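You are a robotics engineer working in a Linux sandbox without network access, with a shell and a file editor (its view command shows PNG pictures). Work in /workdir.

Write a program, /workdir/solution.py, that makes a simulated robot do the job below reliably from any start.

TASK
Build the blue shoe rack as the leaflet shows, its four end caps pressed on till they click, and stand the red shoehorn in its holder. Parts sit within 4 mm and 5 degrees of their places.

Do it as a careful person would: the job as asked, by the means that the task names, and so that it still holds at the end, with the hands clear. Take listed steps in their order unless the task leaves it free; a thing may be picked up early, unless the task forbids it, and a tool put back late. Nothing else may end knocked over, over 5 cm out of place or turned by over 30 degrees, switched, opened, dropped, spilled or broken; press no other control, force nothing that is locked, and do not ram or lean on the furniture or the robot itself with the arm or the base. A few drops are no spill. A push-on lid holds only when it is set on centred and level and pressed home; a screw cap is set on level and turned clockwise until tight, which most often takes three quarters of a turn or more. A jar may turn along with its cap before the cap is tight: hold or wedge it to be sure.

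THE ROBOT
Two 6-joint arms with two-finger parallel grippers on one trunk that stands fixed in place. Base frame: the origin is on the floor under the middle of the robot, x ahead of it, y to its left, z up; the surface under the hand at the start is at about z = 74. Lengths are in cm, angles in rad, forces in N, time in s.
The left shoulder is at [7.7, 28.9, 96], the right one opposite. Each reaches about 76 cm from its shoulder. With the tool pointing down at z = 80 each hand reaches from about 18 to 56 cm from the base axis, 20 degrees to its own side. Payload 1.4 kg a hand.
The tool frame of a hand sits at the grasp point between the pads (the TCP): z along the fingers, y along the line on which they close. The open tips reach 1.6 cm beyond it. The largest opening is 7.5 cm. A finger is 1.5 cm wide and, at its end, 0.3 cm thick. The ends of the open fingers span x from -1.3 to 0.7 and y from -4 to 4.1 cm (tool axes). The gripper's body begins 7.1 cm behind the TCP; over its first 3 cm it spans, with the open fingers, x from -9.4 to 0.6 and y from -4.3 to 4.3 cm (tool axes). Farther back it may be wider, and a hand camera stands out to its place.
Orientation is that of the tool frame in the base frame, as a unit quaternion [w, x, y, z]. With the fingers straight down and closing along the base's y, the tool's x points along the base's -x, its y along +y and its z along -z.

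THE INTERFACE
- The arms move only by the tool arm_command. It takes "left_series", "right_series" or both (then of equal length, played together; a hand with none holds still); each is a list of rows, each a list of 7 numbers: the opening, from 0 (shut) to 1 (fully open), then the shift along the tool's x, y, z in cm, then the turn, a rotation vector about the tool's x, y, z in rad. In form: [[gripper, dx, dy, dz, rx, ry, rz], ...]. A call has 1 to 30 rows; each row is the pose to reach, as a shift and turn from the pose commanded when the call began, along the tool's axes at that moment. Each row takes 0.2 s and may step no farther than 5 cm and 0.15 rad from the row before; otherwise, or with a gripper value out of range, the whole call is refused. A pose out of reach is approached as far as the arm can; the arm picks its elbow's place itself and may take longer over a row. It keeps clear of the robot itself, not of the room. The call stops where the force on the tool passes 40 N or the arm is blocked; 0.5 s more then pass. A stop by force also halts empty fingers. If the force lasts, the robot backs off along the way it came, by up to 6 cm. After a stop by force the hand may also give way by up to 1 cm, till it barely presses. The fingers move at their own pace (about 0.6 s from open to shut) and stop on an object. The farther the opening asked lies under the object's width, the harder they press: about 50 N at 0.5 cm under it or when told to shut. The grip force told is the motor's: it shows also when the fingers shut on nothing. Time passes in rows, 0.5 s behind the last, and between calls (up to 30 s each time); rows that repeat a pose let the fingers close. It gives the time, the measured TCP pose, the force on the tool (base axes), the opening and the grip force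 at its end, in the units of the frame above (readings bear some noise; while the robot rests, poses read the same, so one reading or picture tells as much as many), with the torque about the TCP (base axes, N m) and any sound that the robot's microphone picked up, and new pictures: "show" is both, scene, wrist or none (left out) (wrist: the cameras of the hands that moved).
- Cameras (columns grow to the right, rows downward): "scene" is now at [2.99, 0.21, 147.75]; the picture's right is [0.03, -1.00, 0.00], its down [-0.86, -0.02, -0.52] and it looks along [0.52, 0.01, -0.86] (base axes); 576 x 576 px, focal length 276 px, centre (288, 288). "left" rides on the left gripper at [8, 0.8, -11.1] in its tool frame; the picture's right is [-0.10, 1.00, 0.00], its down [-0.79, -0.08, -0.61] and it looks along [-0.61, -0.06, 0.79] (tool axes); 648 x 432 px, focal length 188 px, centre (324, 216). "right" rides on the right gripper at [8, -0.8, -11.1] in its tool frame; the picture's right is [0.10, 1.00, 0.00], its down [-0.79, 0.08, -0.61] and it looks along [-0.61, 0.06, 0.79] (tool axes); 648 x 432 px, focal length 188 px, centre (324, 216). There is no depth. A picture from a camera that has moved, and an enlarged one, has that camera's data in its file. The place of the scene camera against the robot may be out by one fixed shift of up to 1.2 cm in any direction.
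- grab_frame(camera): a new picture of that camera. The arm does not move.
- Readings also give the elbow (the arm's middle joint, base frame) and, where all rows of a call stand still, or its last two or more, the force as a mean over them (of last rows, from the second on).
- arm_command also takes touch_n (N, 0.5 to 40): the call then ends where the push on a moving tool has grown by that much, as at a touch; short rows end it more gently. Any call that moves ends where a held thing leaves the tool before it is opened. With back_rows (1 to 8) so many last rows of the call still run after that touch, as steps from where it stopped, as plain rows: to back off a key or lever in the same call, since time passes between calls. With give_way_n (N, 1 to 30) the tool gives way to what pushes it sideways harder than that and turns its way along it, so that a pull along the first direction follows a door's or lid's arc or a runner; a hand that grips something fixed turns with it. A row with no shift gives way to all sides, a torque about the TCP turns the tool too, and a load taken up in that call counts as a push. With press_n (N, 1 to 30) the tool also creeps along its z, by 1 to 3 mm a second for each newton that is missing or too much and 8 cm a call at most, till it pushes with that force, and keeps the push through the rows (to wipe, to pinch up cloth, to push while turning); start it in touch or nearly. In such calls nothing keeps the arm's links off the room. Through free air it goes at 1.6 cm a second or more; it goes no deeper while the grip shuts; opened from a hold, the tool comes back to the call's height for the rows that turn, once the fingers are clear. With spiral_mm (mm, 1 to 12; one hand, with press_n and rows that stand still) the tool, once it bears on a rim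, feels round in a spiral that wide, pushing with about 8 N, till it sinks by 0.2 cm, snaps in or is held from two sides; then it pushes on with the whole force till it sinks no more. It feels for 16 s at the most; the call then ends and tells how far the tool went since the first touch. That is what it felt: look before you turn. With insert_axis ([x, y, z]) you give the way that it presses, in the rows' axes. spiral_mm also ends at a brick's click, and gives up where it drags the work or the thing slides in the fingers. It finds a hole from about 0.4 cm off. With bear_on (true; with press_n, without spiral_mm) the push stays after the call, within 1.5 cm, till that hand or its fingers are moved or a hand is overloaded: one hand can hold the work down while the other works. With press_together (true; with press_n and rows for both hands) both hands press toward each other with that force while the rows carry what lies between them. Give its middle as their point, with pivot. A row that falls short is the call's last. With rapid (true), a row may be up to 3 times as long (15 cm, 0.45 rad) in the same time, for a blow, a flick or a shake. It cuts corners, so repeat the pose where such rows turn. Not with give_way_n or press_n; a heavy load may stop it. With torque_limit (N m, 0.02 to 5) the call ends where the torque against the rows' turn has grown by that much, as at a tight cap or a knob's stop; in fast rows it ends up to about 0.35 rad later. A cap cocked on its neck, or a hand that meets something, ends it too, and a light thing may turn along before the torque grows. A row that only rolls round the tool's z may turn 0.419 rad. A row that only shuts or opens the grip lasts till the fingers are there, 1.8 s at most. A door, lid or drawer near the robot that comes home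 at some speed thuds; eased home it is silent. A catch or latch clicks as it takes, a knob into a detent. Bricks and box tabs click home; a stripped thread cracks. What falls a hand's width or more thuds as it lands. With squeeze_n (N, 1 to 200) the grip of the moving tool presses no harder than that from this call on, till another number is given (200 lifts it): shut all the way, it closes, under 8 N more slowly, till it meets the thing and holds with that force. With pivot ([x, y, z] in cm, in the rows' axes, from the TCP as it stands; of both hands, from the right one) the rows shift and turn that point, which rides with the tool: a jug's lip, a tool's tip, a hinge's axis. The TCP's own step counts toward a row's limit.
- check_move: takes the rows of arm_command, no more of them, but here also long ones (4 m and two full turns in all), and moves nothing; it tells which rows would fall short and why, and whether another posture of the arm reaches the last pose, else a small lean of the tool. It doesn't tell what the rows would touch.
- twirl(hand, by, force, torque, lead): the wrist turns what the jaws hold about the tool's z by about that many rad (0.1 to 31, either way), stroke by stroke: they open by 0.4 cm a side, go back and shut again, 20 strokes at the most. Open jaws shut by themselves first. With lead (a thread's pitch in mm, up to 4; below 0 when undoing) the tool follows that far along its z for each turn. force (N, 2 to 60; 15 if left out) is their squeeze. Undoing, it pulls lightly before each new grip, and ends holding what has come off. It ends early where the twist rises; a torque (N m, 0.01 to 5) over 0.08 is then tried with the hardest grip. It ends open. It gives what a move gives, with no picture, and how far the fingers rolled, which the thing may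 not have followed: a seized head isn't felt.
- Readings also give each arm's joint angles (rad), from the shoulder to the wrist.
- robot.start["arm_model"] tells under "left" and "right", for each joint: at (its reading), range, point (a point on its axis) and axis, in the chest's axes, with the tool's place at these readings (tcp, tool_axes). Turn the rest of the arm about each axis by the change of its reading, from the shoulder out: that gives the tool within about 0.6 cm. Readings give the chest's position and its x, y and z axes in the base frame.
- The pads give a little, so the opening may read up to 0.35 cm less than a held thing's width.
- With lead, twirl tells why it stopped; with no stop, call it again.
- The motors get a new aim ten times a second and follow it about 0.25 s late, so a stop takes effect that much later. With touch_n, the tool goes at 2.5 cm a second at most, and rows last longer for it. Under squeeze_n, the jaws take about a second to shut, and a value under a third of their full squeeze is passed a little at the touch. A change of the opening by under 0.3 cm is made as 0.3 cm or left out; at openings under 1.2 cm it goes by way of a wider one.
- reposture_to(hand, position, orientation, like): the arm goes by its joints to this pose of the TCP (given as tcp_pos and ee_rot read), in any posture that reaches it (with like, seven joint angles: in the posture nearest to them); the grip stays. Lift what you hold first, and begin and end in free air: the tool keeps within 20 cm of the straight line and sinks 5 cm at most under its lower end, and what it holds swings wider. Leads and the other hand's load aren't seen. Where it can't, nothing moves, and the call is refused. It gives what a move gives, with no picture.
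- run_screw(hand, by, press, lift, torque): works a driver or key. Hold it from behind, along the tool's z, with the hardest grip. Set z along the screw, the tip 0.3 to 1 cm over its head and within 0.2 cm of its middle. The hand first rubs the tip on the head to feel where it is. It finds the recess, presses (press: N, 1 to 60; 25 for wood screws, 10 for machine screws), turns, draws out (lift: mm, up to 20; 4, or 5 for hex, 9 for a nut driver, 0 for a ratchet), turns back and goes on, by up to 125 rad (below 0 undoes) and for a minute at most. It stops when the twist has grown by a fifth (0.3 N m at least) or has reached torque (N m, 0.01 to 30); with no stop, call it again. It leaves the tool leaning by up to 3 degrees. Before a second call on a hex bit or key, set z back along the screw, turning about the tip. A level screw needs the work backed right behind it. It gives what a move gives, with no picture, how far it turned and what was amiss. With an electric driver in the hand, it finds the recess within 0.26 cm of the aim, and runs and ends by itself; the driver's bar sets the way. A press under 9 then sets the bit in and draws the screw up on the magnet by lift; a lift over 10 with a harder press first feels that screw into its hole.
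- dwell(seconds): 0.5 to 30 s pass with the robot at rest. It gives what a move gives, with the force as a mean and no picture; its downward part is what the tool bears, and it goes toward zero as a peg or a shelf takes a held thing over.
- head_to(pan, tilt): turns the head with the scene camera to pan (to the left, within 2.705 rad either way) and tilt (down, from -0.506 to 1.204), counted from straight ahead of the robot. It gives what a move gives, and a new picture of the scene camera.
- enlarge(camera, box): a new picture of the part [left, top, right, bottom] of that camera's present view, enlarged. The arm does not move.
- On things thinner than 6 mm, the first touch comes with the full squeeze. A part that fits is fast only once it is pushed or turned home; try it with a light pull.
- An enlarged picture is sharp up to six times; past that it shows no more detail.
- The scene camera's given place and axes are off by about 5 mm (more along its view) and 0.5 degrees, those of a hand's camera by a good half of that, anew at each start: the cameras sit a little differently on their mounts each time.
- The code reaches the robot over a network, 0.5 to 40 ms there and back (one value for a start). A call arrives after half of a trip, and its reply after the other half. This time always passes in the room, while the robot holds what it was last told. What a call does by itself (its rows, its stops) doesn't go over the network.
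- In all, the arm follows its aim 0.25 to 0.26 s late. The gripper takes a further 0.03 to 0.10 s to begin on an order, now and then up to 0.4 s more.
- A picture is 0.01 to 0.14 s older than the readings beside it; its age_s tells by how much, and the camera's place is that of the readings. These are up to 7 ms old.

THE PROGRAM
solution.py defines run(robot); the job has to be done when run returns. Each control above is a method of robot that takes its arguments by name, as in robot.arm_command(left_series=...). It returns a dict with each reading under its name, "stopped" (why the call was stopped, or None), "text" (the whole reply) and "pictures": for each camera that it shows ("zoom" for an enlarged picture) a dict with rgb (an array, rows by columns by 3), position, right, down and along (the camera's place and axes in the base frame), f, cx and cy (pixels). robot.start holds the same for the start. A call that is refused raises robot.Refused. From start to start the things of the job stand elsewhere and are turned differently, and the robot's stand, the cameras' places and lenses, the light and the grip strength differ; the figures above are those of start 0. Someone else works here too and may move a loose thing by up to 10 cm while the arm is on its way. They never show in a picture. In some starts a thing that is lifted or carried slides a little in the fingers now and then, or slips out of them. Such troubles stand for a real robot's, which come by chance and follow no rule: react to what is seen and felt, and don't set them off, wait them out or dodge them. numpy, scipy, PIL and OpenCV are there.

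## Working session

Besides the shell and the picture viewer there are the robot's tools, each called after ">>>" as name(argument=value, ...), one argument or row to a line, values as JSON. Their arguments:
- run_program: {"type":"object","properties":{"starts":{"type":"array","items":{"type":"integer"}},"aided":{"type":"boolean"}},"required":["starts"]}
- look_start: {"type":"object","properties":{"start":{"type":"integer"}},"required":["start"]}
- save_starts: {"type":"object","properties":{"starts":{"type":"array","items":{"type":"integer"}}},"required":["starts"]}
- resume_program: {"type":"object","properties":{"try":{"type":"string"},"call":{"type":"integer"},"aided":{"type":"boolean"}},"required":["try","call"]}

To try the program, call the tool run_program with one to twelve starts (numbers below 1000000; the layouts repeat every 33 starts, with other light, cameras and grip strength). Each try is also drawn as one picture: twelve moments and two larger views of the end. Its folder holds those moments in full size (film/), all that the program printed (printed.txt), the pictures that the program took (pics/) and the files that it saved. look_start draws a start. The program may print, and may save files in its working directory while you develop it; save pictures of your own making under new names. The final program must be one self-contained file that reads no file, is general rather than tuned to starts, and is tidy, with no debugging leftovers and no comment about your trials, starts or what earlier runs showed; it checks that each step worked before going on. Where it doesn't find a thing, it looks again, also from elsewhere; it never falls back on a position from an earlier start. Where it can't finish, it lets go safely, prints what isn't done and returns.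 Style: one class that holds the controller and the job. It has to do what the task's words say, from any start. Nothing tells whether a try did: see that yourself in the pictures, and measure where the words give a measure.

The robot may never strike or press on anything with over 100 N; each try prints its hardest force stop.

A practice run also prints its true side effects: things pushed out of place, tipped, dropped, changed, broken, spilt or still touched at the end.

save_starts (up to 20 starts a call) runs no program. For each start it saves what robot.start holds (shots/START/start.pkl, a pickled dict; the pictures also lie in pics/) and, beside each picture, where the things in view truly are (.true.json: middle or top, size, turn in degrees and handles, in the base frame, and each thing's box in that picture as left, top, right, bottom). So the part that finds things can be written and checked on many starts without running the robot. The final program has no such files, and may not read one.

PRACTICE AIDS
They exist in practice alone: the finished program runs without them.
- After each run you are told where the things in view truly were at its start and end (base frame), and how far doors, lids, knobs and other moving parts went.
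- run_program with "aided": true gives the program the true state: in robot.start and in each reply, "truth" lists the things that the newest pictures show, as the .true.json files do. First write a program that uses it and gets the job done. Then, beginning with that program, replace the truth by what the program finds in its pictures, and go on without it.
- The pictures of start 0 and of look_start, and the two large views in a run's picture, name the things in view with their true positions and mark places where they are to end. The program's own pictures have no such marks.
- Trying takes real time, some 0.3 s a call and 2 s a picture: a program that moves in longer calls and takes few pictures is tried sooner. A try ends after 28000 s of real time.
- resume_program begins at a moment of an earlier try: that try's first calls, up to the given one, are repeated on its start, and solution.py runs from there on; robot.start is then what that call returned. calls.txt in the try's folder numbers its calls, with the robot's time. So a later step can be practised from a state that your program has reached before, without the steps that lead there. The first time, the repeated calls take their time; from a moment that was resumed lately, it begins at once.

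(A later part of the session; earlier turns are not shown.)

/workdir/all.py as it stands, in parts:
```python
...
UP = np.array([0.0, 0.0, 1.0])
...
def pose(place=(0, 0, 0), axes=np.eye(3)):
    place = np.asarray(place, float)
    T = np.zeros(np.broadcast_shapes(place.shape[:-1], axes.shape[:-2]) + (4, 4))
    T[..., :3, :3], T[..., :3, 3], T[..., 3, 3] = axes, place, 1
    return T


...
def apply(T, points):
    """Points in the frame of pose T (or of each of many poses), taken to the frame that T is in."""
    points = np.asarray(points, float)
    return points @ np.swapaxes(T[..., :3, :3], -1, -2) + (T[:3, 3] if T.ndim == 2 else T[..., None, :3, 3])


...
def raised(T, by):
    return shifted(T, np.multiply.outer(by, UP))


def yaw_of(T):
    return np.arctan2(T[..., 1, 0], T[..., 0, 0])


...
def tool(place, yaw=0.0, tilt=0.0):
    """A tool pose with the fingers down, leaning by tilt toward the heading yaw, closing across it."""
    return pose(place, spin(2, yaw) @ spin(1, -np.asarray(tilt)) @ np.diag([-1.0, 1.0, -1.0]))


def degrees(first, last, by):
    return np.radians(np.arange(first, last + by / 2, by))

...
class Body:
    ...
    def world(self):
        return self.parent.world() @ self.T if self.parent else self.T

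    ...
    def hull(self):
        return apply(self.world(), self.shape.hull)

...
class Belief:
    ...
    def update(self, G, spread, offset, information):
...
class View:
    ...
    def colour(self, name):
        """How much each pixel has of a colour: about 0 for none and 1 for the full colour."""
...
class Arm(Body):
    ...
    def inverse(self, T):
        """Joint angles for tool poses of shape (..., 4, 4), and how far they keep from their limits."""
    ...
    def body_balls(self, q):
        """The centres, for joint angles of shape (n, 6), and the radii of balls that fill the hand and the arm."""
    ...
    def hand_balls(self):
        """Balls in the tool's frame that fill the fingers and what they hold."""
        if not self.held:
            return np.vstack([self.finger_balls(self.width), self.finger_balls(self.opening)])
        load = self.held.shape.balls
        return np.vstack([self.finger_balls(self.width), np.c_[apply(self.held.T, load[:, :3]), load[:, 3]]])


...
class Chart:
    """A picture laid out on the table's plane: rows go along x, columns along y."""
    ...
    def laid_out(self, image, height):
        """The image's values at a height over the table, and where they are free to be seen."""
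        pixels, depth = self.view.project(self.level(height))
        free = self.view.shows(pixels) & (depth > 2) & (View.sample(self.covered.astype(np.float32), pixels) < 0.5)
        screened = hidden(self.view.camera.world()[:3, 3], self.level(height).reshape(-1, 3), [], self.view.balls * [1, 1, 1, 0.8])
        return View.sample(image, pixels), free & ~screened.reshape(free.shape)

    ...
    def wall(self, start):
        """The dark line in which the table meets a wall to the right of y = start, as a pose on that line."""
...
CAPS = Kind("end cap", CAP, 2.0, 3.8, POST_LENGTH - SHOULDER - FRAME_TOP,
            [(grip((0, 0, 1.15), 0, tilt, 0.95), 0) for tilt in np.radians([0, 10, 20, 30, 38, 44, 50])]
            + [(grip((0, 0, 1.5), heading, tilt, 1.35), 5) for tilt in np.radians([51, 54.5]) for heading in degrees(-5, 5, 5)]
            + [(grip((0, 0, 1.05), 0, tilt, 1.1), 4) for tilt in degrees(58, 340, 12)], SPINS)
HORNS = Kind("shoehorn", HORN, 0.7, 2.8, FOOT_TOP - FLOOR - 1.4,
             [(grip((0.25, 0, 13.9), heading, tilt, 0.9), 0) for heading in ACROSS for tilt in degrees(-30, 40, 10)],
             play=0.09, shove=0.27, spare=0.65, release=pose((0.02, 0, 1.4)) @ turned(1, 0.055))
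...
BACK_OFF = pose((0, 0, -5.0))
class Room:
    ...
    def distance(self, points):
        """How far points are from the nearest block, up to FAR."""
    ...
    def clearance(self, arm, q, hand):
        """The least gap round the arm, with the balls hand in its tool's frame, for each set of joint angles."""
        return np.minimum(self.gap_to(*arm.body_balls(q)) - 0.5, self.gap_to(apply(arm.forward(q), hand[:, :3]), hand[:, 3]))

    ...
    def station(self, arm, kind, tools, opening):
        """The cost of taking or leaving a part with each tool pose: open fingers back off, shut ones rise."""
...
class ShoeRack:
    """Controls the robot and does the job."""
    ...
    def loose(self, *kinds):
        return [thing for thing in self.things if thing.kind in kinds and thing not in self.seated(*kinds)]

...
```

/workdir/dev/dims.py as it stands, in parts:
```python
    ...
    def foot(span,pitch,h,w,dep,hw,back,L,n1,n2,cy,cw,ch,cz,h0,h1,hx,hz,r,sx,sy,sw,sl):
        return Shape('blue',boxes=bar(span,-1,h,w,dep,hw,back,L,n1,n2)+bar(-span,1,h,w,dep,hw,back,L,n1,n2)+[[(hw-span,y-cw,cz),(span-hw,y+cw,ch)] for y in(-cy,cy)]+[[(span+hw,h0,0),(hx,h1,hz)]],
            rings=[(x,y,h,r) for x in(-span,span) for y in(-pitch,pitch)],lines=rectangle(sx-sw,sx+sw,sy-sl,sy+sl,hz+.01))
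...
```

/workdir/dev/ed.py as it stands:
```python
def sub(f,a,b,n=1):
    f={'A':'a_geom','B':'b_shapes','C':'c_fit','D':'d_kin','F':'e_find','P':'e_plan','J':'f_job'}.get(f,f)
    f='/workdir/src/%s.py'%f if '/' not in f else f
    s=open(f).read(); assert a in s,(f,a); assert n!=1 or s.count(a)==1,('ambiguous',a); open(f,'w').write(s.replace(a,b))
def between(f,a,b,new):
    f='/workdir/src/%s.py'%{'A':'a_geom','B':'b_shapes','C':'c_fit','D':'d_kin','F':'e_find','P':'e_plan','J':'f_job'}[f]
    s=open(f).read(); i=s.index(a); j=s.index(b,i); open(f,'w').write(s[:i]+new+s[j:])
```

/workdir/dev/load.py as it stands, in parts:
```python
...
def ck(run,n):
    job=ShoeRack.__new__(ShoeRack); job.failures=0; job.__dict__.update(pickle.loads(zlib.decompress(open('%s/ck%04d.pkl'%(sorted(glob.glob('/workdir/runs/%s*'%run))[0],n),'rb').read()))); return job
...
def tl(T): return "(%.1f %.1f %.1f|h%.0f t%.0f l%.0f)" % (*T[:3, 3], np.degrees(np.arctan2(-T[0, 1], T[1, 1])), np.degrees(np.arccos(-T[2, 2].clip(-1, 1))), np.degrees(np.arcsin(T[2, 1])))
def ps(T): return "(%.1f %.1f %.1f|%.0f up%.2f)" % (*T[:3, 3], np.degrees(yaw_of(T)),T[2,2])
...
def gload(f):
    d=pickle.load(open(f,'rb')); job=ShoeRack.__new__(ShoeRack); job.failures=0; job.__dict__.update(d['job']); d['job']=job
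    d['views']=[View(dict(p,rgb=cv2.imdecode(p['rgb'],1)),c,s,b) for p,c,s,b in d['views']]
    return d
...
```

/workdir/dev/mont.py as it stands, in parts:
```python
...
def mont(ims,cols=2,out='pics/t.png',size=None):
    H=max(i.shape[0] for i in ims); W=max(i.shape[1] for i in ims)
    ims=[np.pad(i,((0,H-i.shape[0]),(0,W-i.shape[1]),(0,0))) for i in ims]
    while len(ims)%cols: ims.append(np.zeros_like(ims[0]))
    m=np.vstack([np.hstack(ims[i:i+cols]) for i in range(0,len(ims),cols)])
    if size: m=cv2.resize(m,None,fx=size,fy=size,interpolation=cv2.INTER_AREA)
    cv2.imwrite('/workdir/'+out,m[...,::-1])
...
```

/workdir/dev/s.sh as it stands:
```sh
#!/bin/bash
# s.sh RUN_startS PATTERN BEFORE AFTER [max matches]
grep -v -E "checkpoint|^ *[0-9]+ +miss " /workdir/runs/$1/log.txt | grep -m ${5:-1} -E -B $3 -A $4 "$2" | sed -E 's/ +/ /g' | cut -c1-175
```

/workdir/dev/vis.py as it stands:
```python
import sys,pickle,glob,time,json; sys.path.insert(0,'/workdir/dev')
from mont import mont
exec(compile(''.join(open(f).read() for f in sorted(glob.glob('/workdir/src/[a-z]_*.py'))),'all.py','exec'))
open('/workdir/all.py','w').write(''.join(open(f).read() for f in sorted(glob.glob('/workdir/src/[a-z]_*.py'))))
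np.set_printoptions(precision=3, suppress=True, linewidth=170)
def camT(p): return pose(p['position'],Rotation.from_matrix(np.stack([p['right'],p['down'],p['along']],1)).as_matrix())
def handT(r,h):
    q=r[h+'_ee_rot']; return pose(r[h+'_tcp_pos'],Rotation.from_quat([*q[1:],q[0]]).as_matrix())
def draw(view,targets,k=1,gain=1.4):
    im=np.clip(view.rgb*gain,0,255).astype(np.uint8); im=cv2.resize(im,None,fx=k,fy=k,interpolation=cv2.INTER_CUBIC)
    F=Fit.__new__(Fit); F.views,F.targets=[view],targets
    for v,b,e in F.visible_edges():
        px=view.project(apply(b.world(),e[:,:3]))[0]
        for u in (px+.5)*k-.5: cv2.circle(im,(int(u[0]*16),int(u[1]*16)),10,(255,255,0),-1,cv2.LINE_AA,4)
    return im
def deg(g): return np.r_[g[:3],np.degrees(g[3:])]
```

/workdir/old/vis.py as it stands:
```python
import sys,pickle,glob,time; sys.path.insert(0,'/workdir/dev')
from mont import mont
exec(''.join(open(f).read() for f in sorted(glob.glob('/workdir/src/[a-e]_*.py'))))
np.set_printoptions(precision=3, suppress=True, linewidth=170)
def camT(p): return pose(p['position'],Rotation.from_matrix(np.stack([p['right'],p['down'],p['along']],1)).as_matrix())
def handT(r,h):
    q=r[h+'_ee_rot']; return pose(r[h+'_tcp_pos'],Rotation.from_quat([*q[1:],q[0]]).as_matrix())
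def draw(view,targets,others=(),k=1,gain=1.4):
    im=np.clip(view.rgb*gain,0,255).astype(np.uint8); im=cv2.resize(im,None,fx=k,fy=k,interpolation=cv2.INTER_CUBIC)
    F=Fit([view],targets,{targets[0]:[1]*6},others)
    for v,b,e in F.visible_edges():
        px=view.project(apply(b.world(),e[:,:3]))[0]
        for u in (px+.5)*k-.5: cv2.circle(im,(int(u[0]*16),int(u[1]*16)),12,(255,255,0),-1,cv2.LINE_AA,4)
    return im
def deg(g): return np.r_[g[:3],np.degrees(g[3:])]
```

```bash
cd /workdir && dev/s.sh 024_start79 'no free way' 30 75 1 | cut -c1-230
```

```text
 408 obs#72 FAIL CAP 0.39/99 moved 0.00 
 408 obs#73 OK CAP 0.70/239 moved 0.03 
 408 inspect c262
 408 INSPECT 3 FO 0.92 RA 0.94 RA 0.86 RA 0.92 RA 0.83
 408 make_way c265
 408 handiness FRAME(50.8 -23.9 74.0|-90) => 0.01
 408 handiness FRAME(50.8 -23.9 74.0|-90) => 0.36
 408 handiness FRAME(27.4 -29.7 74.0|-180) => 0.01
 408 handiness FRAME(27.4 -29.7 74.0|-180) => 0.01
 408 handiness CAP(46.9 -44.7 74.0|180) => 0.25
 408 handiness CAP(46.9 -44.7 74.0|180) => 0.25
 408 handiness CAP(69.9 -5.6 74.0|180) => inf
 408 handiness CAP(69.9 -5.6 74.0|180) => 4.13
 408 handiness CAP(69.9 -5.6 74.0|180) => 4.13
 408 stopover CAP(69.9 -5.6 74.0|180) => Plan(9.5 right CAP@(69.2 -6.0 75.8|h30 t50 l-0) ->(51.0 -48.0 74.0|0))
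 408 shift Plan(9.5 right CAP@(69.2 -6.0 75.8|h30 t50 l-0) ->(51.0 -48.0 74.0|0)) c265
 408 pick Plan(9.5 right CAP@(69.2 -6.0 75.8|h30 t50 l-0) ->(51.0 -48.0 74.0|0)) c265
 408 path right 2.2 2 to (65.9 -7.9 79.0|h30 t50 l-0) gaps [2.5 2.41]
 427 obs#74 OK CAP 0.91/148 moved 0.32 
 430 settle x1 [0.08 0.12 0.1 ]
 435 obs#75 FAIL CAP 0.25/131 moved 0.00 
 435 obs#76 OK CAP 0.88/125 moved 1.21 
 440 settle x2 [-0.11 -0.06 -0.12]
 442 fingers 0 -> 1.9 F [-10. -3. 4.5]
 444 obs#77 OK CAP 0.86/109 moved 0.13 
 444 set_down right (51.0 -48.0 74.0|0) c277
 444 path right 2.2 None to (50.4 -47.4 79.1|h-45 t52 l0) gaps [2.5 2.5]
 444 path right 1.4 None to (50.4 -47.4 79.1|h-45 t52 l0) gaps [2.5 2.5]
 444 path right 0.8 None to (50.4 -47.4 79.1|h-45 t52 l0) gaps [2.5 2.5]
 444 path right 0.4 None to (50.4 -47.4 79.1|h-45 t52 l0) gaps [2.5 2.5]
 444 !! Setback there is no free way for the right arm
 444 !! Setback there is no free way for the right arm
 444 !! Setback there is no free way for the right arm
 444 put_away right c277
 444 set_down right (41.0 -48.0 74.7|90) c277
 444 path right 2.2 3 to (40.2 -48.0 79.8|h0 t52 l0) gaps [2.5 2.5]
 465 cmd 24 {} at [ 46.9 -47.96 85.63] lag [-4.4 -1.17 -3.02] F [ 1.1 4.7 -0.8] w 1.9 stopped in row 20 (right hand): the arm was blocked; the commanded pose is now the measur
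 465 !! Setback the right arm was stopped on its way
 465 !! Setback the right arm was stopped on its way
 465 put_away right c280
 465 set_down right (33.0 -26.0 74.7|90) c280
 465 path right 2.2 None to (32.6 -25.3 79.8|h-60 t52 l0) gaps [2.5 2.5]
 465 path right 1.4 5 to (32.6 -25.3 79.8|h-60 t52 l0) gaps [2.5 2.5]
 489 obs#78 OK CAP 0.79/90 moved 0.04 
 493 let_go right None c288
 494 fingers 3.0 -> 3.01 F [-2. -2.5 1.9]
 499 lose CAP(33.0 -26.0 74.7|90) c290
 499 lose CAP(33.0 -26.0 74.7|90) c290
 499 review c290
 499 path right 2.2 2 to (27.2 -30.1 111.9|h26 t43 l-14) gaps [1.49 2.5 ]
 516 obs#79 OK FOOT 0.91/1304 moved 0.01 
 516 obs#80 OK TRAY 0.82/987 moved 0.01 
 516 obs#81 OK STAND 1.00/255 moved 0.00 
 516 obs#82 OK FRAME 0.96/434 moved 0.00 | FRAME err [-0.24 -0.16 0. ]
 516 obs#83 OK FRAME 0.96/382 moved 0.01 | FRAME err [-0.31 0.13 0. ]
 516 obs#84 OK CAP 0.89/174 moved 0.00 
 516 obs none CAP(66.4 -40.8 74.0|-180)
 516 obs#86 OK CAP 0.91/317 moved 0.07 
 516 obs none CAP(46.4 -38.9 74.0|180)
 516 obs#88 OK CAP 0.92/167 moved 0.11 
 516 inspect c303
 516 INSPECT 3 FO 0.92 RA 0.94 RA 0.86 RA 0.90 RA 0.83
 516 scan None c306
 516 guesses CAP (32.4 -29.2 74.0|180) 2 55/1 54/-3 44/-29 41/-44 70/45 48/-20 45/-26 41/-48 78/77 44/-39 53/-7 51/-14
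 516 guesses CAP (31.8 -28.6 75.5|180) 2 57/5 57/4 42/-27 42/-33 79/55 43/-27 46/-19 41/-33 95/108 44/-30 50/-13 49/-15
 516 search g012
 516 obs#89 OK CAP 0.96/374 moved 0.15 
 516 find CAP(32.1 -28.2 74.9|-44) => True
 516 make_way c309
 516 handiness FRAME(50.8 -23.9 74.0|-90) => 0.01
 516 handiness FRAME(50.8 -23.9 74.0|-90) => 0.36
 516 handiness FRAME(27.4 -29.7 74.0|-180) => 0.01
 516 handiness FRAME(27.4 -29.7 74.0|-180) => 0.01
 516 handiness CAP(46.9 -44.7 74.0|180) => 0.25
 516 handiness CAP(46.9 -44.7 74.0|180) => 0.25
 516 handiness CAP(66.3 -40.7 74.0|-180) => 1.89
 516 handiness CAP(66.3 -40.7 74.0|-180) => 1.89
 516 handiness CAP(46.4 -38.9 74.0|180) => 0.25
 516 handiness CAP(46.4 -38.9 74.0|180) => 0.43
 516 handiness CAP(32.1 -28.2 74.9|-44) => 7.59
 516 handiness CAP(32.1 -28.2 74.9|-44) => 7.52
 516 fit_part post(-13.5 9.8 0.8|0) c309
 516 next_move (39.8 13.2 74.8|-59) => Plan(0.7 right POST@(42.7 -31.1 88.5|h-4 t28 l-0) ->(39.8 13.2 74.8|-59))
 516 pick Plan(0.7 right POST@(42.7 -31.1 88.5|h-4 t28 l-0) ->(39.8 13.2 74.8|-59)) c309
 516 path right 2.2 2 to (40.4 -31.0 92.9|h-4 t28 l-0) gaps [2.5 0.95]
 530 obs#90 OK POST 0.81/139 STAND 0.97/207 moved 0.23 | POST err [-0.44 -0.21 -0.08]
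 533 settle x1 [-0.03 -0.18 -0.02]
 535 obs#91 OK POST 0.73/113 STAND 0.90/168 moved 0.16 | POST err [-0.46 -0.19 -0.08]
 538 settle x1 [-0.01 0. -0.03]
 540 fingers 0 -> 1.5 F [0. 0.4 2.2]
 542 insert right post(-13.5 9.8 0.8|0) c318
 542 path right 2.2 3 to (39.7 13.1 93.4|h46 t28 l0) gaps [2.09 2. ]
 555 obs#92 OK FOOT 0.92/1204 POST 0.92/380 moved 0.33 0.11 | POST err [ 0.23 -0.04 0.02]
 565 settle x4 [ 0.02 -0.02 -0.06]
 565 obs#93 OK FOOT 0.93/1129 POST 0.91/380 moved 0.10 0.00 | POST err [ 0.24 -0.04 0.03]
 572 LOWER post from [ 0.05 -0.02 0.21] got 2.70 of 2.8 trail [-0.05 -0.03 0.1 ] F [5.1 6.7 0.7] -> [3.7 6.4 4.3]
 572 obs#94 OK FOOT 0.92/1165 POST 0.96/241 moved 0.08 0.03 | POST err [ 0.2 -0.03 -0.06]
 572 let_go right FOOT(38.4 -3.4 74.0|-59) c341
 574 fingers 2.5 -> 2.5 F [3.7 6.2 0. ]
 575 obs#95 OK FOOT 0.87/1220 POST 0.94/305 moved 0.22 0.23 | POST err [ 0.22 -0.06 -0. ]
 575 fit_part post(13.5 9.8 0.8|0) c347
 575 next_move (53.8 -9.9 74.8|-59) => Plan(0.7 right POST@(47.3 -31.6 88.5|h-4 t28 l-0) ->(53.8 -9.9 74.8|-59))
 575 pick Plan(0.7 right POST@(47.3 -31.6 88.5|h-4 t28 l-0) ->(53.8 -9.9 74.8|-59)) c347
 575 path right 2.2 4 to (44.9 -31.4 92.9|h-4 t28 l-0) gaps [0.42 0.71]
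 586 obs#96 OK POST 0.94/139 STAND 0.99/139 moved 0.11 | POST err [-0.42 -0.32 -0.08]
 589 settle x1 [0.01 0. 0.1 ]
```

```bash
cd /workdir && grep -n "was blocked" runs/024_start79/log.txt | cut -c1-600; grep -c "None to" runs/02[1-4]*/log.txt | grep -v ":0"; grep -h "0.4 None to" runs/02[1-4]*/log.txt | sed -E 's/ +/ /g' | cut -c1-100 | sort -k7,9 -u; dev/s.sh 024_start79 'no end cap' 22 12 1
```

```text
301: 465   cmd 24 {} at [ 46.9  -47.96  85.63] lag [-4.4  -1.17 -3.02] F [ 1.1  4.7 -0.8] w 1.9 stopped in row 20 (right hand): the arm was blocked; the commanded pose is now the measured one | the right forearm leant on something, up to 32 N / stops so far: 1 / stopped in row 20 (right hand): the arm was blocked; the commanded pose is now the measured one
runs/021_start14/log.txt:1
runs/021_start3/log.txt:3
runs/022_start1/log.txt:4
runs/022_start13/log.txt:4
runs/022_start4/log.txt:4
runs/022_start8/log.txt:4
runs/023_start3/log.txt:4
runs/023_start8/log.txt:2
runs/024_start10/log.txt:4
runs/024_start3/log.txt:4
runs/024_start38/log.txt:40
runs/024_start51/log.txt:1
runs/024_start7/log.txt:1
runs/024_start79/log.txt:5
1133 path right 0.4 None to (27.0 -33.9 79.6|h-105 t0 l0) gaps [0.27 2.5 ]
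 305 path right 0.4 None to (27.2 -30.1 111.9|h26 t43 l-14) gaps [-0.61 2.5 ]
1133 path right 0.4 None to (38.2 -21.3 98.1|h126 t0 l-0) gaps [0.27 2. ]
1094 path right 0.4 None to (40.3 -25.6 81.1|h-15 t0 l0) gaps [2.5 0.13]
 444 path right 0.4 None to (50.4 -47.4 79.1|h-45 t52 l0) gaps [2.5 2.5]
1134 settle x3 [ 0.07 -0.04 -0.06]
1136 fingers 0 -> 1.92 F [-10.5 1.1 1. ]
1138 insert right end cap(-13.5 -9.8 18.4|0) c714
1138 path right 2.2 3 to (22.9 3.1 98.0|h31 t31 l0) gaps [2.5 2. ]
1155 obs#164 OK FOOT 0.89/1734 CAP 0.78/331 POST 0.94/236 moved 0.13 0.50 
1167 settle x3 [ 0.03 0.02 -0.02]
1167 obs#165 OK FOOT 0.89/1758 CAP 0.80/324 POST 0.98/211 moved 0.14 0.01 
1174 settle x1 [-0. 0.05 0.08]
1179 LOWER end cap from [-0. 0.05 0.43] got 1.34 of 1.5 trail [0.04 0.09 0.17] F [0.2 0.6 2.1] -> [-0.9 -0.4 3.2]
1179 obs#166 OK FOOT 0.89/1849 CAP 0.80/308 POST 0.93/182 moved 0.07 0.03 
1184 cmd 3 {} at [21.21 5.15 95.54] lag [-0.08 -0.33 -0.4 ] F [-1.5 -0.8 5.9] w 1.92 None | stops so far: 1
1185 cmd 3 {} at [21.29 5.22 95.4 ] lag [-0.25 -0.74 -0.69] F [-1.5 -3. 9.6] w 1.92 None | stops so far: 1
1186 cmd 3 {} at [21.26 5.2 95.35] lag [-0.41 -1.2 -1.1 ] F [-2.9 -2.5 12.7] w 1.92 None | stops so far: 1
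1187 cmd 3 {} at [21.32 5.04 95.2 ] lag [-0.66 -1.58 -1.41] F [-1.2 -2.3 16.4] w 1.92 None | heard: snap / stops so far: 1
1189 cmd 6 {} at [21.23 4.89 95.42] lag [-0.1 -0.06 -0.04] F [-1.1 -1.9 0.6] w 1.92 None | stops so far: 1
1189 press right => None
1189 let_go right FOOT(38.4 -3.4 74.0|-59) c741
1191 fingers 3.0 -> 3.03 F [0.5 1.8 0.2]
1193 obs#167 OK FOOT 0.88/1830 CAP 0.87/470 POST 0.92/154 moved 0.15 0.29 
1193 fit_part end cap(13.5 -9.8 18.4|0) c747
1193 stopover CAP(32.0 -28.1 75.0|-44) => Plan(inf None CAP@None ->None)
1193 next_move (36.9 -20.0 92.4|-59) => Plan(inf None CAP@None ->None)
1193 !! Setback no end cap is within reach
1193 review c747
1193 path right 2.2 2 to (27.2 -30.1 111.9|h26 t43 l-14) gaps [2.37 2.5 ]
1208 obs#168 OK FOOT 0.94/1130 moved 0.07 
1208 obs#169 OK TRAY 0.82/985 moved 0.00 
1208 obs#170 OK STAND 0.99/291 moved 0.00 
1208 obs#171 OK CAP 0.95/189 moved 0.01 
1208 inspect c754
1208 INSPECT 3 FO 0.91 RA 0.93 RA 0.90 RA 0.83 RA 0.66 PO 0.95 PO 0.98 PO 0.93 PO 0.97 FR 0.96 FR 0.96
1208 fit_part end cap(13.5 -9.8 18.4|0) c757
1208 stopover CAP(32.0 -28.1 75.0|-44) => Plan(inf None CAP@None ->None)
1208 next_move (37.0 -20.0 92.4|-59) => Plan(inf None CAP@None ->None)
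1208 !! Setback no end cap is within reach
```

```bash
cd /workdir && sed -n 276,284p runs/024_start79/calls.txt | cut -c1-400; dev/s.sh 024_start38 'give_up' 60 12 1 | tail -50
```

```text
276 443.6 s arm_command
277 443.6 s grab_frame
278 454.8 s arm_command
279 460.1 s arm_command
280 464.6 s arm_command
281 471.7 s arm_command
282 477.0 s arm_command
283 482.3 s arm_command
284 487.7 s arm_command
1133 path right 1.4 None to (27.0 -33.9 79.6|h-105 t0 l0) gaps [0.27 2.5 ]
1133 path right 0.8 None to (27.0 -33.9 79.6|h-105 t0 l0) gaps [0.27 2.5 ]
1133 path right 0.4 None to (27.0 -33.9 79.6|h-105 t0 l0) gaps [0.27 2.5 ]
1133 !! Setback there is no free way for the right arm
1133 !! Setback there is no free way for the right arm
1133 put_away right c712
1133 set_down right (27.0 -34.0 74.0|90) c712
1133 path right 2.2 None to (27.0 -33.9 79.6|h-105 t0 l0) gaps [0.27 2.5 ]
1133 path right 1.4 None to (27.0 -33.9 79.6|h-105 t0 l0) gaps [0.27 2.5 ]
1133 path right 0.8 None to (27.0 -33.9 79.6|h-105 t0 l0) gaps [0.27 2.5 ]
1133 path right 0.4 None to (27.0 -33.9 79.6|h-105 t0 l0) gaps [0.27 2.5 ]
1133 !! Setback there is no free way for the right arm
1133 !! Setback there is no free way for the right arm
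1133 put_away right c712
1133 set_down right (27.0 -34.0 74.0|90) c712
1133 path right 2.2 None to (27.0 -33.9 79.6|h-105 t0 l0) gaps [0.27 2.5 ]
1133 path right 1.4 None to (27.0 -33.9 79.6|h-105 t0 l0) gaps [0.27 2.5 ]
1133 path right 0.8 None to (27.0 -33.9 79.6|h-105 t0 l0) gaps [0.27 2.5 ]
1133 path right 0.4 None to (27.0 -33.9 79.6|h-105 t0 l0) gaps [0.27 2.5 ]
1133 !! Setback there is no free way for the right arm
1133 !! Setback there is no free way for the right arm
1133 put_away right c712
1133 set_down right (27.0 -34.0 74.0|90) c712
1133 path right 2.2 None to (27.0 -33.9 79.6|h-105 t0 l0) gaps [0.27 2.5 ]
1133 path right 1.4 None to (27.0 -33.9 79.6|h-105 t0 l0) gaps [0.27 2.5 ]
1133 path right 0.8 None to (27.0 -33.9 79.6|h-105 t0 l0) gaps [0.27 2.5 ]
1133 path right 0.4 None to (27.0 -33.9 79.6|h-105 t0 l0) gaps [0.27 2.5 ]
1133 !! Setback there is no free way for the right arm
1133 !! Setback there is no free way for the right arm
1133 put_away right c712
1133 set_down right (27.0 -34.0 74.0|90) c712
1133 path right 2.2 None to (27.0 -33.9 79.6|h-105 t0 l0) gaps [0.27 2.5 ]
1133 path right 1.4 None to (27.0 -33.9 79.6|h-105 t0 l0) gaps [0.27 2.5 ]
1133 path right 0.8 None to (27.0 -33.9 79.6|h-105 t0 l0) gaps [0.27 2.5 ]
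1133 path right 0.4 None to (27.0 -33.9 79.6|h-105 t0 l0) gaps [0.27 2.5 ]
1133 !! Setback there is no free way for the right arm
1133 !! Setback there is no free way for the right arm
1133 give_up c712
1133 put_away right c712
1133 set_down right (27.0 -34.0 74.0|90) c712
1133 path right 2.2 None to (27.0 -33.9 79.6|h-105 t0 l0) gaps [0.27 2.5 ]
1133 path right 1.4 None to (27.0 -33.9 79.6|h-105 t0 l0) gaps [0.27 2.5 ]
1133 path right 0.8 None to (27.0 -33.9 79.6|h-105 t0 l0) gaps [0.27 2.5 ]
1133 path right 0.4 None to (27.0 -33.9 79.6|h-105 t0 l0) gaps [0.27 2.5 ]
1133 !! Setback there is no free way for the right arm
1133 !! Setback there is no free way for the right arm
1133 path right 2.2 None to (27.2 -30.1 111.9|h26 t43 l-14) gaps [0.27 2.5 ]
1133 path right 1.4 None to (27.2 -30.1 111.9|h26 t43 l-14) gaps [0.27 2.5 ]
1133 path right 0.8 None to (27.2 -30.1 111.9|h26 t43 l-14) gaps [0.27 2.5 ]
1133 path right 0.4 None to (27.2 -30.1 111.9|h26 t43 l-14) gaps [0.27 2.5 ]
```

```bash
cd /workdir && grep -h -o "leant.*N" runs/0*/log.txt | sort | uniq -c; ls runs/024_start79/film runs/024_start79/pics | head -30; ls runs/024_start79/ck02* runs/024_start79/ck03*; cd dev; cat > q11.py <<'E'
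from load import *
job=ck('024_start79',265); arm=job.right
print([ps(b.T) for b in job.scenery], ps(job.stand.T))
T=tool((46.9,-47.96,85.63),0,np.radians(52)); q=arm.inverse(T)[0]; c,r=arm.body_balls(q[None])
room=job.room(arm)
print(q); print(np.c_[c[0],r,room.distance(c[0])-r])
E
python3 q11.py
```

```text
      1 leant on something, up to 32 N
runs/024_start79/film:
00_0s.png
01_33s.png
02_83s.png
03_127s.png
04_187s.png
05_273s.png
06_425s.png
07_581s.png
08_728s.png
09_852s.png
10_1057s.png
11_1233s.png

runs/024_start79/pics:
000_left.json
000_left.png
000_right.json
000_right.png
000_scene.json
000_scene.png
001_scene.json
001_scene.png
011_zoom.json
011_zoom.png
012_zoom.json
012_zoom.png
013_scene.json
013_scene.png
014_zoom.json
runs/024_start79/ck0203.pkl
runs/024_start79/ck0209.pkl
runs/024_start79/ck0218.pkl
runs/024_start79/ck0242.pkl
runs/024_start79/ck0248.pkl
runs/024_start79/ck0265.pkl
runs/024_start79/ck0288.pkl
runs/024_start79/ck0290.pkl
runs/024_start79/ck0309.pkl
runs/024_start79/ck0318.pkl
runs/024_start79/ck0341.pkl
runs/024_start79/ck0347.pkl
runs/024_start79/ck0357.pkl
runs/024_start79/ck0387.pkl
runs/024_start79/ck0393.pkl
['(0.0 0.0 0.0|0 up1.00)', '(45.0 -56.4 74.0|4 up1.00)', '(77.1 5.3 74.0|-7 up0.85)', '(45.0 52.1 74.0|0 up1.00)'] (47.6 -31.5 74.0|-4 up1.00)
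[-0.534  0.345  2.182 -0.22   1.158 -0.349]
[[ 41.578 -50.96   90.676   1.9     3.292]
 [ 41.578 -47.96   90.676   1.9     6.1  ]
 [ 41.578 -44.96   90.676   1.9     6.1  ]
 [ 43.795 -50.96   93.513   1.9     3.118]
 [ 43.795 -47.96   93.513   1.9     6.1  ]
 [ 43.795 -44.96   93.513   1.9     6.1  ]
 [ 46.011 -50.96   96.35    1.9     2.944]
 [ 46.011 -47.96   96.35    1.9     5.935]
 [ 46.011 -44.96   96.35    1.9     6.1  ]
 [ 40.941 -47.96   95.87    3.1     4.9  ]
 [ 38.183 -47.96   98.024   3.1     4.9  ]
 [ 32.807 -48.76   86.108   1.5     6.5  ]
 [ 37.759 -47.96   92.772   1.1     6.9  ]
 [ 36.528 -47.96   91.196   1.1     6.9  ]
 [ 35.296 -47.96   89.62    1.1     6.9  ]
 [ 34.065 -47.96   88.044   1.1     6.9  ]
 [ 36.37  -47.96   99.44    4.2     3.8  ]
 [ 38.8   -49.397 102.55    3.8     3.168]
 [ 31.781 -45.246 104.279   5.      3.   ]
 [ 28.507 -43.31  107.592   5.      3.   ]
 [ 25.232 -41.373 110.905   5.      3.   ]
 [ 21.957 -39.436 114.218   5.      3.   ]
 [ 18.682 -37.5   117.531   5.      3.   ]
 [ 15.407 -35.563 120.844   5.      3.   ]
 [ 13.486 -34.427 114.633   5.      3.   ]
 [ 11.564 -33.291 108.422   5.      3.   ]]
```

View /workdir/runs/024_start79/film.png

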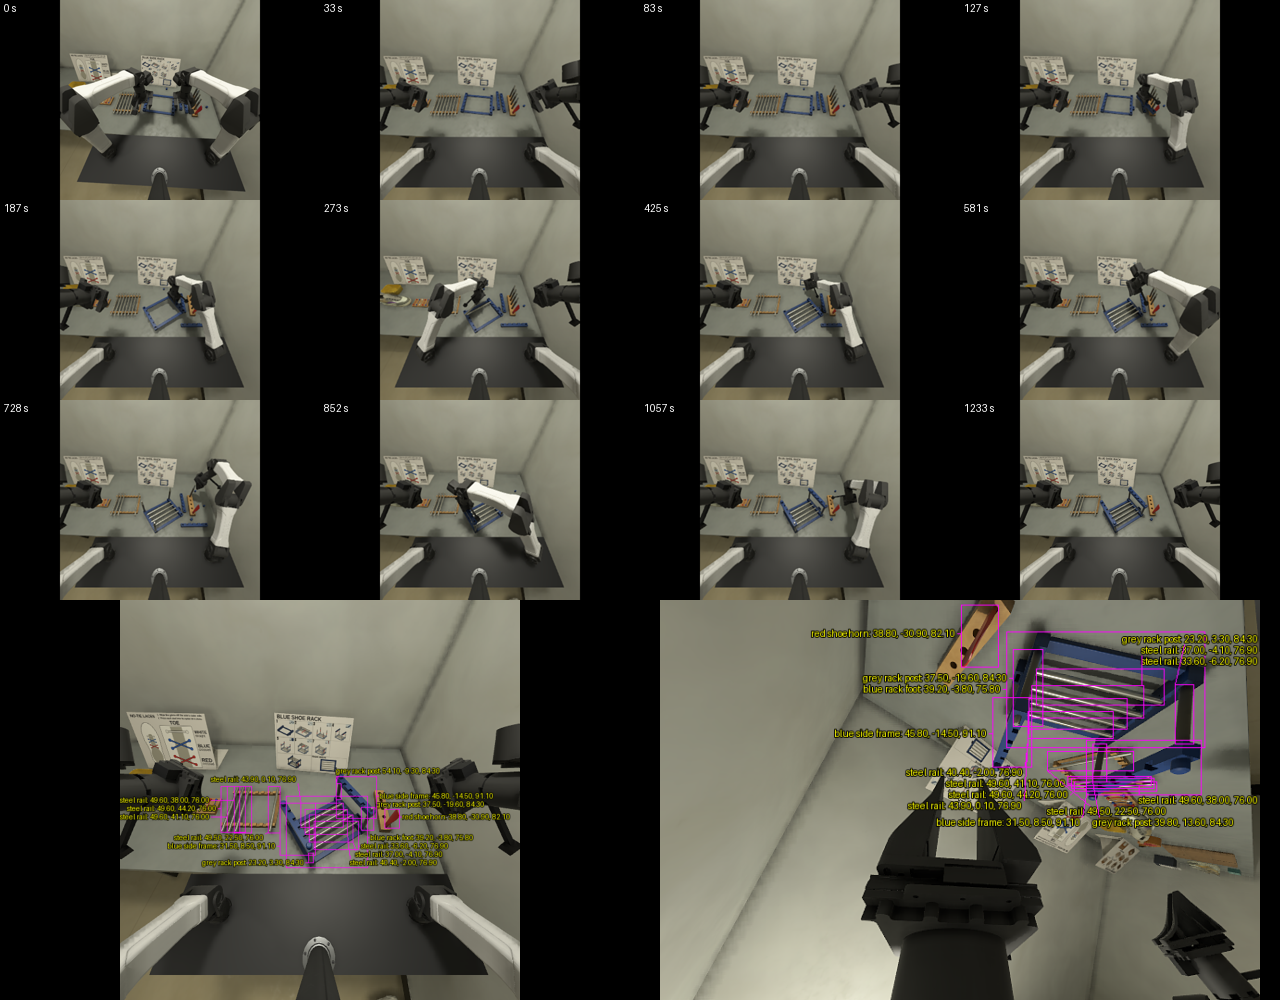

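```bash
cd /workdir/dev; cat > q12.py <<'E'
from load import *
rows=[]
for d in sorted(glob.glob('/workdir/runs/02[1-4]*')):
    c=sorted(glob.glob(d+'/ck*'))
    if not c: continue
    try: job=ck(d.split('/')[-1]+'/',int(c[0][-8:-4])) 
    except Exception as e:
        job=ShoeRack.__new__(ShoeRack); job.__dict__.update(pickle.loads(zlib.decompress(open(c[0],'rb').read())))
    s=int(d.split('start')[1])
    if len(job.scenery)>2: rows.append((s%33,s,ps(job.scenery[1].T),ps(job.scenery[2].T),ps(job.stand.T),'%.1f'%job.stand.hull()[:,1].min(), '%.1f'%min(b.hull()[:,1].min() for b in job.things)))
for r in sorted(rows): print(*r)
E
python3 q12.py | sed 's/ 74.0//g; s/ up[01].[0-9]*//g'; ls /workdir/shots | tr '\n' ' '
```

```text
0 0 (45.0 -49.6|-2) (75.6 7.8|-0) (53.3 -30.5|-2) -33.4 -44.2
0 33 (45.0 -50.4|-2) (73.8 7.1|-3) (52.2 -30.9|-3) -33.9 -44.5
1 1 (45.0 -60.4|-5) (77.6 3.4|-7) (52.3 -45.8|-3) -48.9 -48.9
1 1 (45.0 -60.8|-6) (78.0 3.0|-6) (52.4 -46.0|-4) -49.1 -49.1
1 34 (45.0 -61.6|-6) (79.3 2.6|-7) (53.0 -46.1|-4) -49.2 -49.2
2 2 (45.0 -57.2|4) (68.1 -1.0|6) (51.3 -39.6|3) -42.6 -42.6
3 3 (45.0 -56.4|0) (70.4 -4.0|-0) (53.5 -30.8|-11) -35.3 -49.6
3 3 (45.0 -56.8|1) (69.3 -3.8|1) (53.6 -30.6|-11) -35.1 -49.4
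3 3 (45.0 -56.8|1) (70.3 -4.0|3) (53.5 -30.5|-11) -35.1 -49.4
4 4 (45.0 -48.8|6) (76.1 -1.4|14) (55.7 -25.4|8) -29.4 -43.5
4 4 (45.0 -48.8|6) (76.1 -1.4|14) (55.7 -25.4|8) -29.4 -43.5
5 5 (45.0 -50.4|1) (72.1 14.4|3) (52.1 -33.9|-1) -36.5 -45.5
5 38 (45.0 -50.0|2) (70.2 15.0|4) (52.0 -33.3|-1) -35.9 -45.0
6 6 (45.0 -52.0|-2) (70.5 -6.0|-3) (41.8 -33.4|-4) -36.6 -45.0
7 7 (45.0 -52.0|-1) (71.5 7.7|-4) (47.0 -31.3|-3) -34.2 -45.8
7 7 (45.0 -52.0|-2) (72.8 7.6|-6) (47.1 -31.4|-3) -34.3 -45.9
8 8 (45.0 -45.6|1) (77.6 12.6|-0) (63.8 -24.5|6) -28.1 -38.2
8 8 (45.0 -45.6|1) (77.6 12.6|-0) (63.8 -24.6|6) -28.1 -38.2
9 9 (45.0 -52.8|-0) (71.1 -1.4|-9) (60.4 -34.5|-3) -37.5 -49.9
10 10 (45.0 -50.8|4) (76.2 8.8|6) (46.8 -29.2|3) -32.3 -38.4
10 10 (45.0 -51.2|6) (75.4 8.5|5) (46.8 -29.2|3) -32.3 -38.4
11 11 (45.0 -53.6|-2) (70.9 14.6|3) (55.4 -29.6|5) -33.0 -42.9
11 11 (45.0 -54.0|-2) (70.7 13.6|3) (55.3 -30.1|5) -33.5 -43.5
12 12 (45.0 -50.0|5) (67.2 17.2|-0) (53.5 -30.6|7) -34.4 -42.1
13 13 (45.0 -52.8|-2) (76.9 6.0|-9) (47.4 -31.0|-4) -34.2 -45.2
13 13 (45.0 -52.8|-2) (77.1 5.8|-9) (47.4 -31.1|-4) -34.2 -45.2
13 46 (45.0 -53.6|-2) (76.3 4.3|-7) (47.4 -31.8|-4) -35.0 -45.9
13 46 (45.0 -53.6|-2) (77.1 4.4|-9) (47.4 -31.8|-4) -35.0 -45.9
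13 79 (45.0 -56.4|4) (77.1 5.3|-7) (47.8 -31.3|-4) -34.4 -45.4
14 14 (45.0 -54.0|-1) (72.3 -7.0|6) (52.8 -34.3|4) -37.6 -47.2
14 47 (45.0 -53.2|-1) (71.5 -6.1|5) (52.8 -33.7|5) -37.1 -46.6
15 15 (45.0 -42.0|4) (76.4 23.1|10) (56.3 -21.8|4) -24.9 -32.5
15 15 (45.0 -42.4|4) (76.7 21.0|9) (56.2 -22.1|3) -25.2 -32.8
16 16 (45.0 -52.0|4) (75.6 10.0|-0) (59.6 -31.1|11) -35.7 -43.0
16 16 (45.0 -52.0|4) (75.6 10.4|-0) (59.7 -31.0|12) -35.7 -42.9
16 49 (45.0 -52.4|4) (74.2 9.0|2) (59.2 -31.4|11) -36.0 -43.2
17 17 (45.0 -54.4|6) (67.2 12.6|-0) (51.7 -32.8|7) -36.6 -39.9
17 50 (45.0 -53.2|5) (66.5 12.7|3) (52.1 -32.2|8) -36.1 -39.4
18 18 (45.0 -50.0|-1) (69.5 2.6|-9) (48.1 -29.8|-10) -34.2 -39.1
18 51 (45.0 -50.4|-0) (67.0 2.5|-11) (47.4 -30.2|-10) -34.6 -39.4
19 19 (45.0 -57.2|5) (73.9 -9.8|6) (49.7 -33.1|4) -36.4 -45.2
19 19 (45.0 -57.2|6) (74.0 -10.0|6) (49.7 -33.1|4) -36.4 -45.2
0 1 10 11 12 13 14 15 16 17 18 19 2 3 4 5 6 7 8 9 
```

```bash
cd /workdir/dev; cat > q13.py <<'E'
from load import *
ims=[]
for run in ('024_start79','024_start46','024_start38','024_start15'):
    d=gload('/workdir/runs/%s/g004.pkl'%run); job=d['job']; v=d['views'][0]
    ch=Chart(v,job.things); light,free=ch.laid_out(v.colour('grey'),0); W=ch.wall(job.stand.hull()[:,1].min()); print(ps(W))
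    m=np.median(light[:,:80]); im=np.clip(128+160*(light-m),0,255).astype(np.uint8); im=np.dstack([im]*3); im[~free,2]=200
    im=cv2.resize(im[:,:130],None,fx=3,fy=3,interpolation=cv2.INTER_NEAREST)
    for p in apply(W,[(x,0,0) for x in range(-28,40,3)]): cv2.circle(im,(int((p[1]+70)/.4*3),int((p[0]-16)/.4*3)),1,(255,0,0),-1)
    ims.append(np.ascontiguousarray(im[::-1,::-1]))
mont(ims,4)
E
python3 q13.py; cat mont.py
```

```text
(45.0 -56.4 74.0|4 up1.00)
(45.0 -53.6 74.0|-2 up1.00)
(45.0 -50.0 74.0|2 up1.00)
(45.0 -42.0 74.0|4 up1.00)
import sys,pickle,cv2,numpy as np
def mont(ims,cols=2,out='pics/t.png',size=None):
    H=max(i.shape[0] for i in ims); W=max(i.shape[1] for i in ims)
    ims=[np.pad(i,((0,H-i.shape[0]),(0,W-i.shape[1]),(0,0))) for i in ims]
    while len(ims)%cols: ims.append(np.zeros_like(ims[0]))
    m=np.vstack([np.hstack(ims[i:i+cols]) for i in range(0,len(ims),cols)])
    if size: m=cv2.resize(m,None,fx=size,fy=size,interpolation=cv2.INTER_AREA)
    cv2.imwrite('/workdir/'+out,m[...,::-1])
if __name__=='__main__':
    L=pickle.load(open(sys.argv[1],'rb'))
    if len(sys.argv)==2: print([(i,l['tag'],l['cam']) for i,l in enumerate(L)])
    else: mont([L[int(i)]['pic']['rgb'] for i in sys.argv[3:]],int(sys.argv[2]))
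```

View /workdir/pics/t.png

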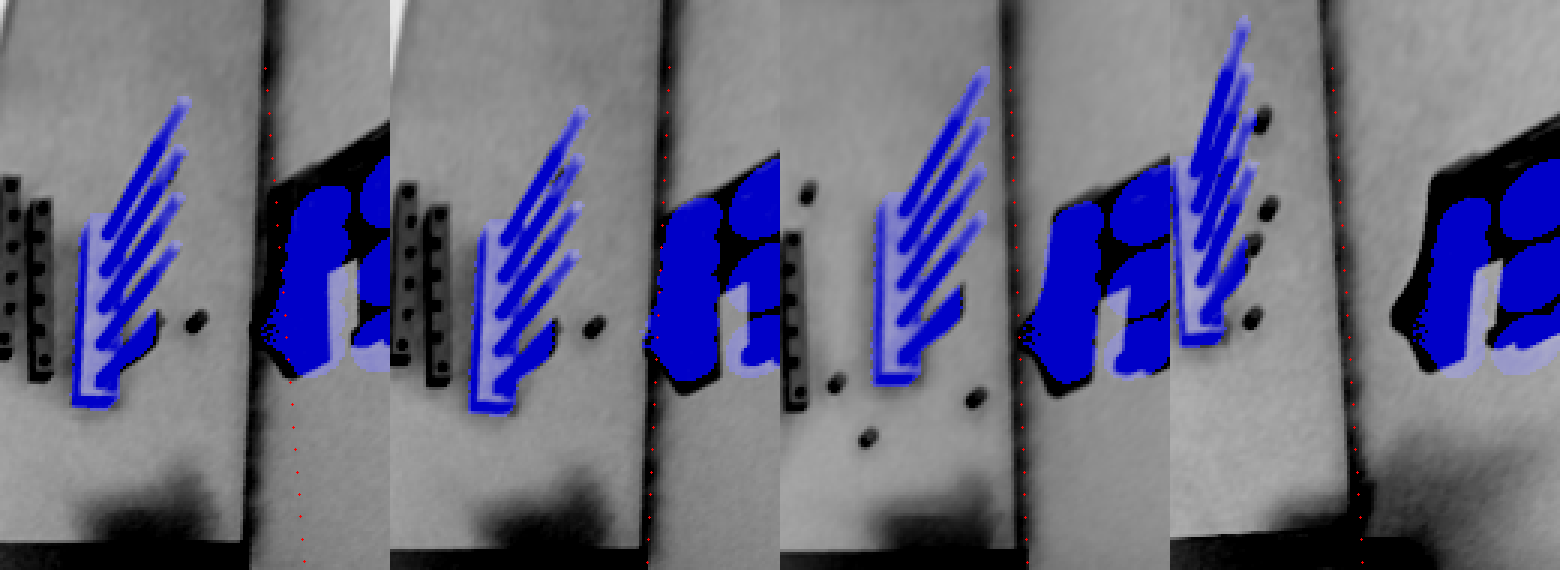

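```bash
cd /workdir/dev; cat > e4.py <<'E'
from ed import *
between('F','''        rows = np.flatnonzero(np.abs(self.GRID[:, 0, 0] - 55) < 28)''','''        y, yaw = lines[scores.argmax()]''','''        xs, ys = self.GRID[:, 0, 0] - 45, self.GRID[0, :, 1]
        dip = np.minimum(np.roll(light, 6, 1), np.roll(light, -6, 1)) - ndimage.uniform_filter(light, 3)
        dip = ndimage.minimum_filter(free, 13) * np.tanh(dip.clip(0) / 0.3)
        lines = [(y, yaw) for y in ys[ys < start] for yaw in degrees(-15, 15, 0.5)]
        cells = np.rint((np.array([y + xs * np.tan(yaw) for y, yaw in lines]) - ys[0]) / self.CELL).astype(int)
        scores = dip[np.arange(len(xs)), cells.clip(0, len(ys) - 1)].mean(1)
''')
E
python3 e4.py; cat > q13.py <<'E'
from load import *
rows=[]
for f in sorted(glob.glob('/workdir/runs/02[234]*/g004.pkl')):
    d=gload(f); job=d['job']; v=d['views'][0]; s=int(f.split('start')[1].split('/')[0])
    W=Chart(v,job.things).wall(job.stand.hull()[:,1].min()); rows.append((s%33,s,'%.1f/%.1f'%(W[1,3],np.degrees(yaw_of(W)))))
print(sorted(rows))
E
python3 q13.py; cat > q14.py <<'E'
from load import *
job=ck('024_start38',693); arm=job.right; cap=job.loose(CAPS)[0]; print(ps(cap.world()),ps(job.foot.T),ps(job.stand.T),[ps(h.world()) for h in job.loose(HORNS)])
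room=job.room(arm,[cap]); arm.opening=arm.width=3.8; hand=arm.hand_balls()
T=cap.world()@CAPS.turns[:,None]@CAPS.grips[:7]; c=room.station(arm,CAPS,T,3.8)
for i,j in zip(*np.nonzero(np.isfinite(c))):
    up=raised(T[i,j]@BACK_OFF,np.arange(0,20,2.)); back=T[i,j]@pose(np.outer(-np.arange(5,25,2.),UP))
    print(tl(T[i,j]),'%.1f'%c[i,j],room.clearance(arm,arm.inverse(up)[0],hand).round(1),room.clearance(arm,arm.inverse(back)[0],hand).min().round(1))
E
python3 q14.py
```

```text
[(0, 33, '-50.4/-2.5'), (1, 1, '-60.8/-4.5'), (1, 34, '-61.6/-5.0'), (2, 2, '-58.0/4.0'), (3, 3, '-56.8/1.0'), (3, 3, '-56.8/1.0'), (4, 4, '-48.4/5.5'), (4, 4, '-48.4/5.5'), (5, 38, '-49.6/1.0'), (6, 6, '-52.0/-2.0'), (7, 7, '-51.6/-2.0'), (8, 8, '-45.6/1.0'), (8, 8, '-45.6/1.0'), (9, 9, '-52.8/-0.5'), (10, 10, '-50.8/4.5'), (10, 10, '-50.8/4.5'), (11, 11, '-51.6/6.0'), (12, 12, '-49.6/4.5'), (13, 13, '-52.0/-3.0'), (13, 46, '-53.2/-2.5'), (13, 46, '-53.6/-2.5'), (13, 79, '-52.4/-2.5'), (14, 47, '-52.4/-0.5'), (15, 15, '-42.0/3.5'), (16, 16, '-52.0/4.0'), (16, 49, '-52.4/4.0'), (17, 50, '-52.8/4.5'), (18, 51, '-50.4/-0.5'), (19, 19, '-56.4/4.5'), (19, 19, '-56.4/4.5')]
(40.3 -25.6 74.0|-180 up1.00) (38.3 -4.7 74.0|-54 up1.00) (52.1 -33.3 74.0|-1 up1.00) ['(42.6 -33.3 74.6|-90 up1.00)']
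(40.3 -25.6 76.1|h-15 t0 l0) 2.7 [ 0.1 -0.3 -0.3  0.5  0.8  1.2  1.5  1.9  2.5  2.5] -0.3
```

```bash
cd /workdir/dev; cat > q15.py <<'E'
from load import *
ims=[]
for run in ('023_start11','023_start2','024_start79','023_start34'):
    d=gload('/workdir/runs/%s/g004.pkl'%run); job=d['job']; v=d['views'][0]
    ch=Chart(v,job.things); light,free=ch.laid_out(v.colour('grey'),0); W=ch.wall(job.stand.hull()[:,1].min()); print(ps(W))
    m=np.median(light[:,:80]); im=np.clip(128+160*(light-m),0,255).astype(np.uint8); im=np.dstack([im]*3); im[~free,2]=200
    im=cv2.resize(im[:,:110],None,fx=3,fy=3,interpolation=cv2.INTER_NEAREST)
    for p in apply(W,[(x,0,0) for x in range(-28,40,3)]): cv2.circle(im,(int((p[1]+70)/.4*3),int((p[0]-16)/.4*3)),1,(255,0,0),-1)
    ims.append(np.ascontiguousarray(im[::-1,::-1]))
mont(ims,4)
E
python3 q15.py; cd ..; for d in runs/02[34]*; do grep -E " handiness (CAP|FRAME)" $d/log.txt | grep -E "^ *[0-9]+  handiness" | awk '{k=$3 $4; if (k==last) printf "%s:%s/%s ", substr($3,1,1), v, $NF; last=k; v=$NF}' | tr ' ' '\n' | awk -F'[:/]' '$2>$3+0.7 || $2=="inf"' | tr '\n' ' '; done
```

```text
(45.0 -51.6 74.0|6 up1.00)
(45.0 -58.0 74.0|4 up1.00)
(45.0 -52.4 74.0|-2 up1.00)
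(45.0 -61.6 74.0|-5 up1.00)
C:1.21/inf F:13.68/inf C:3.52/1.23 C:4.13/2.92 F:12.60/9.61 F:3.48/2.74 C:inf/inf C:3.39/inf C:inf/4.13 C:inf/inf C:1.21/inf C:9.86/inf C:1.42/0.25 C:2.78/1.22 C:8.96/4.13 F:1.89/0.01 C:inf/4.13 
```

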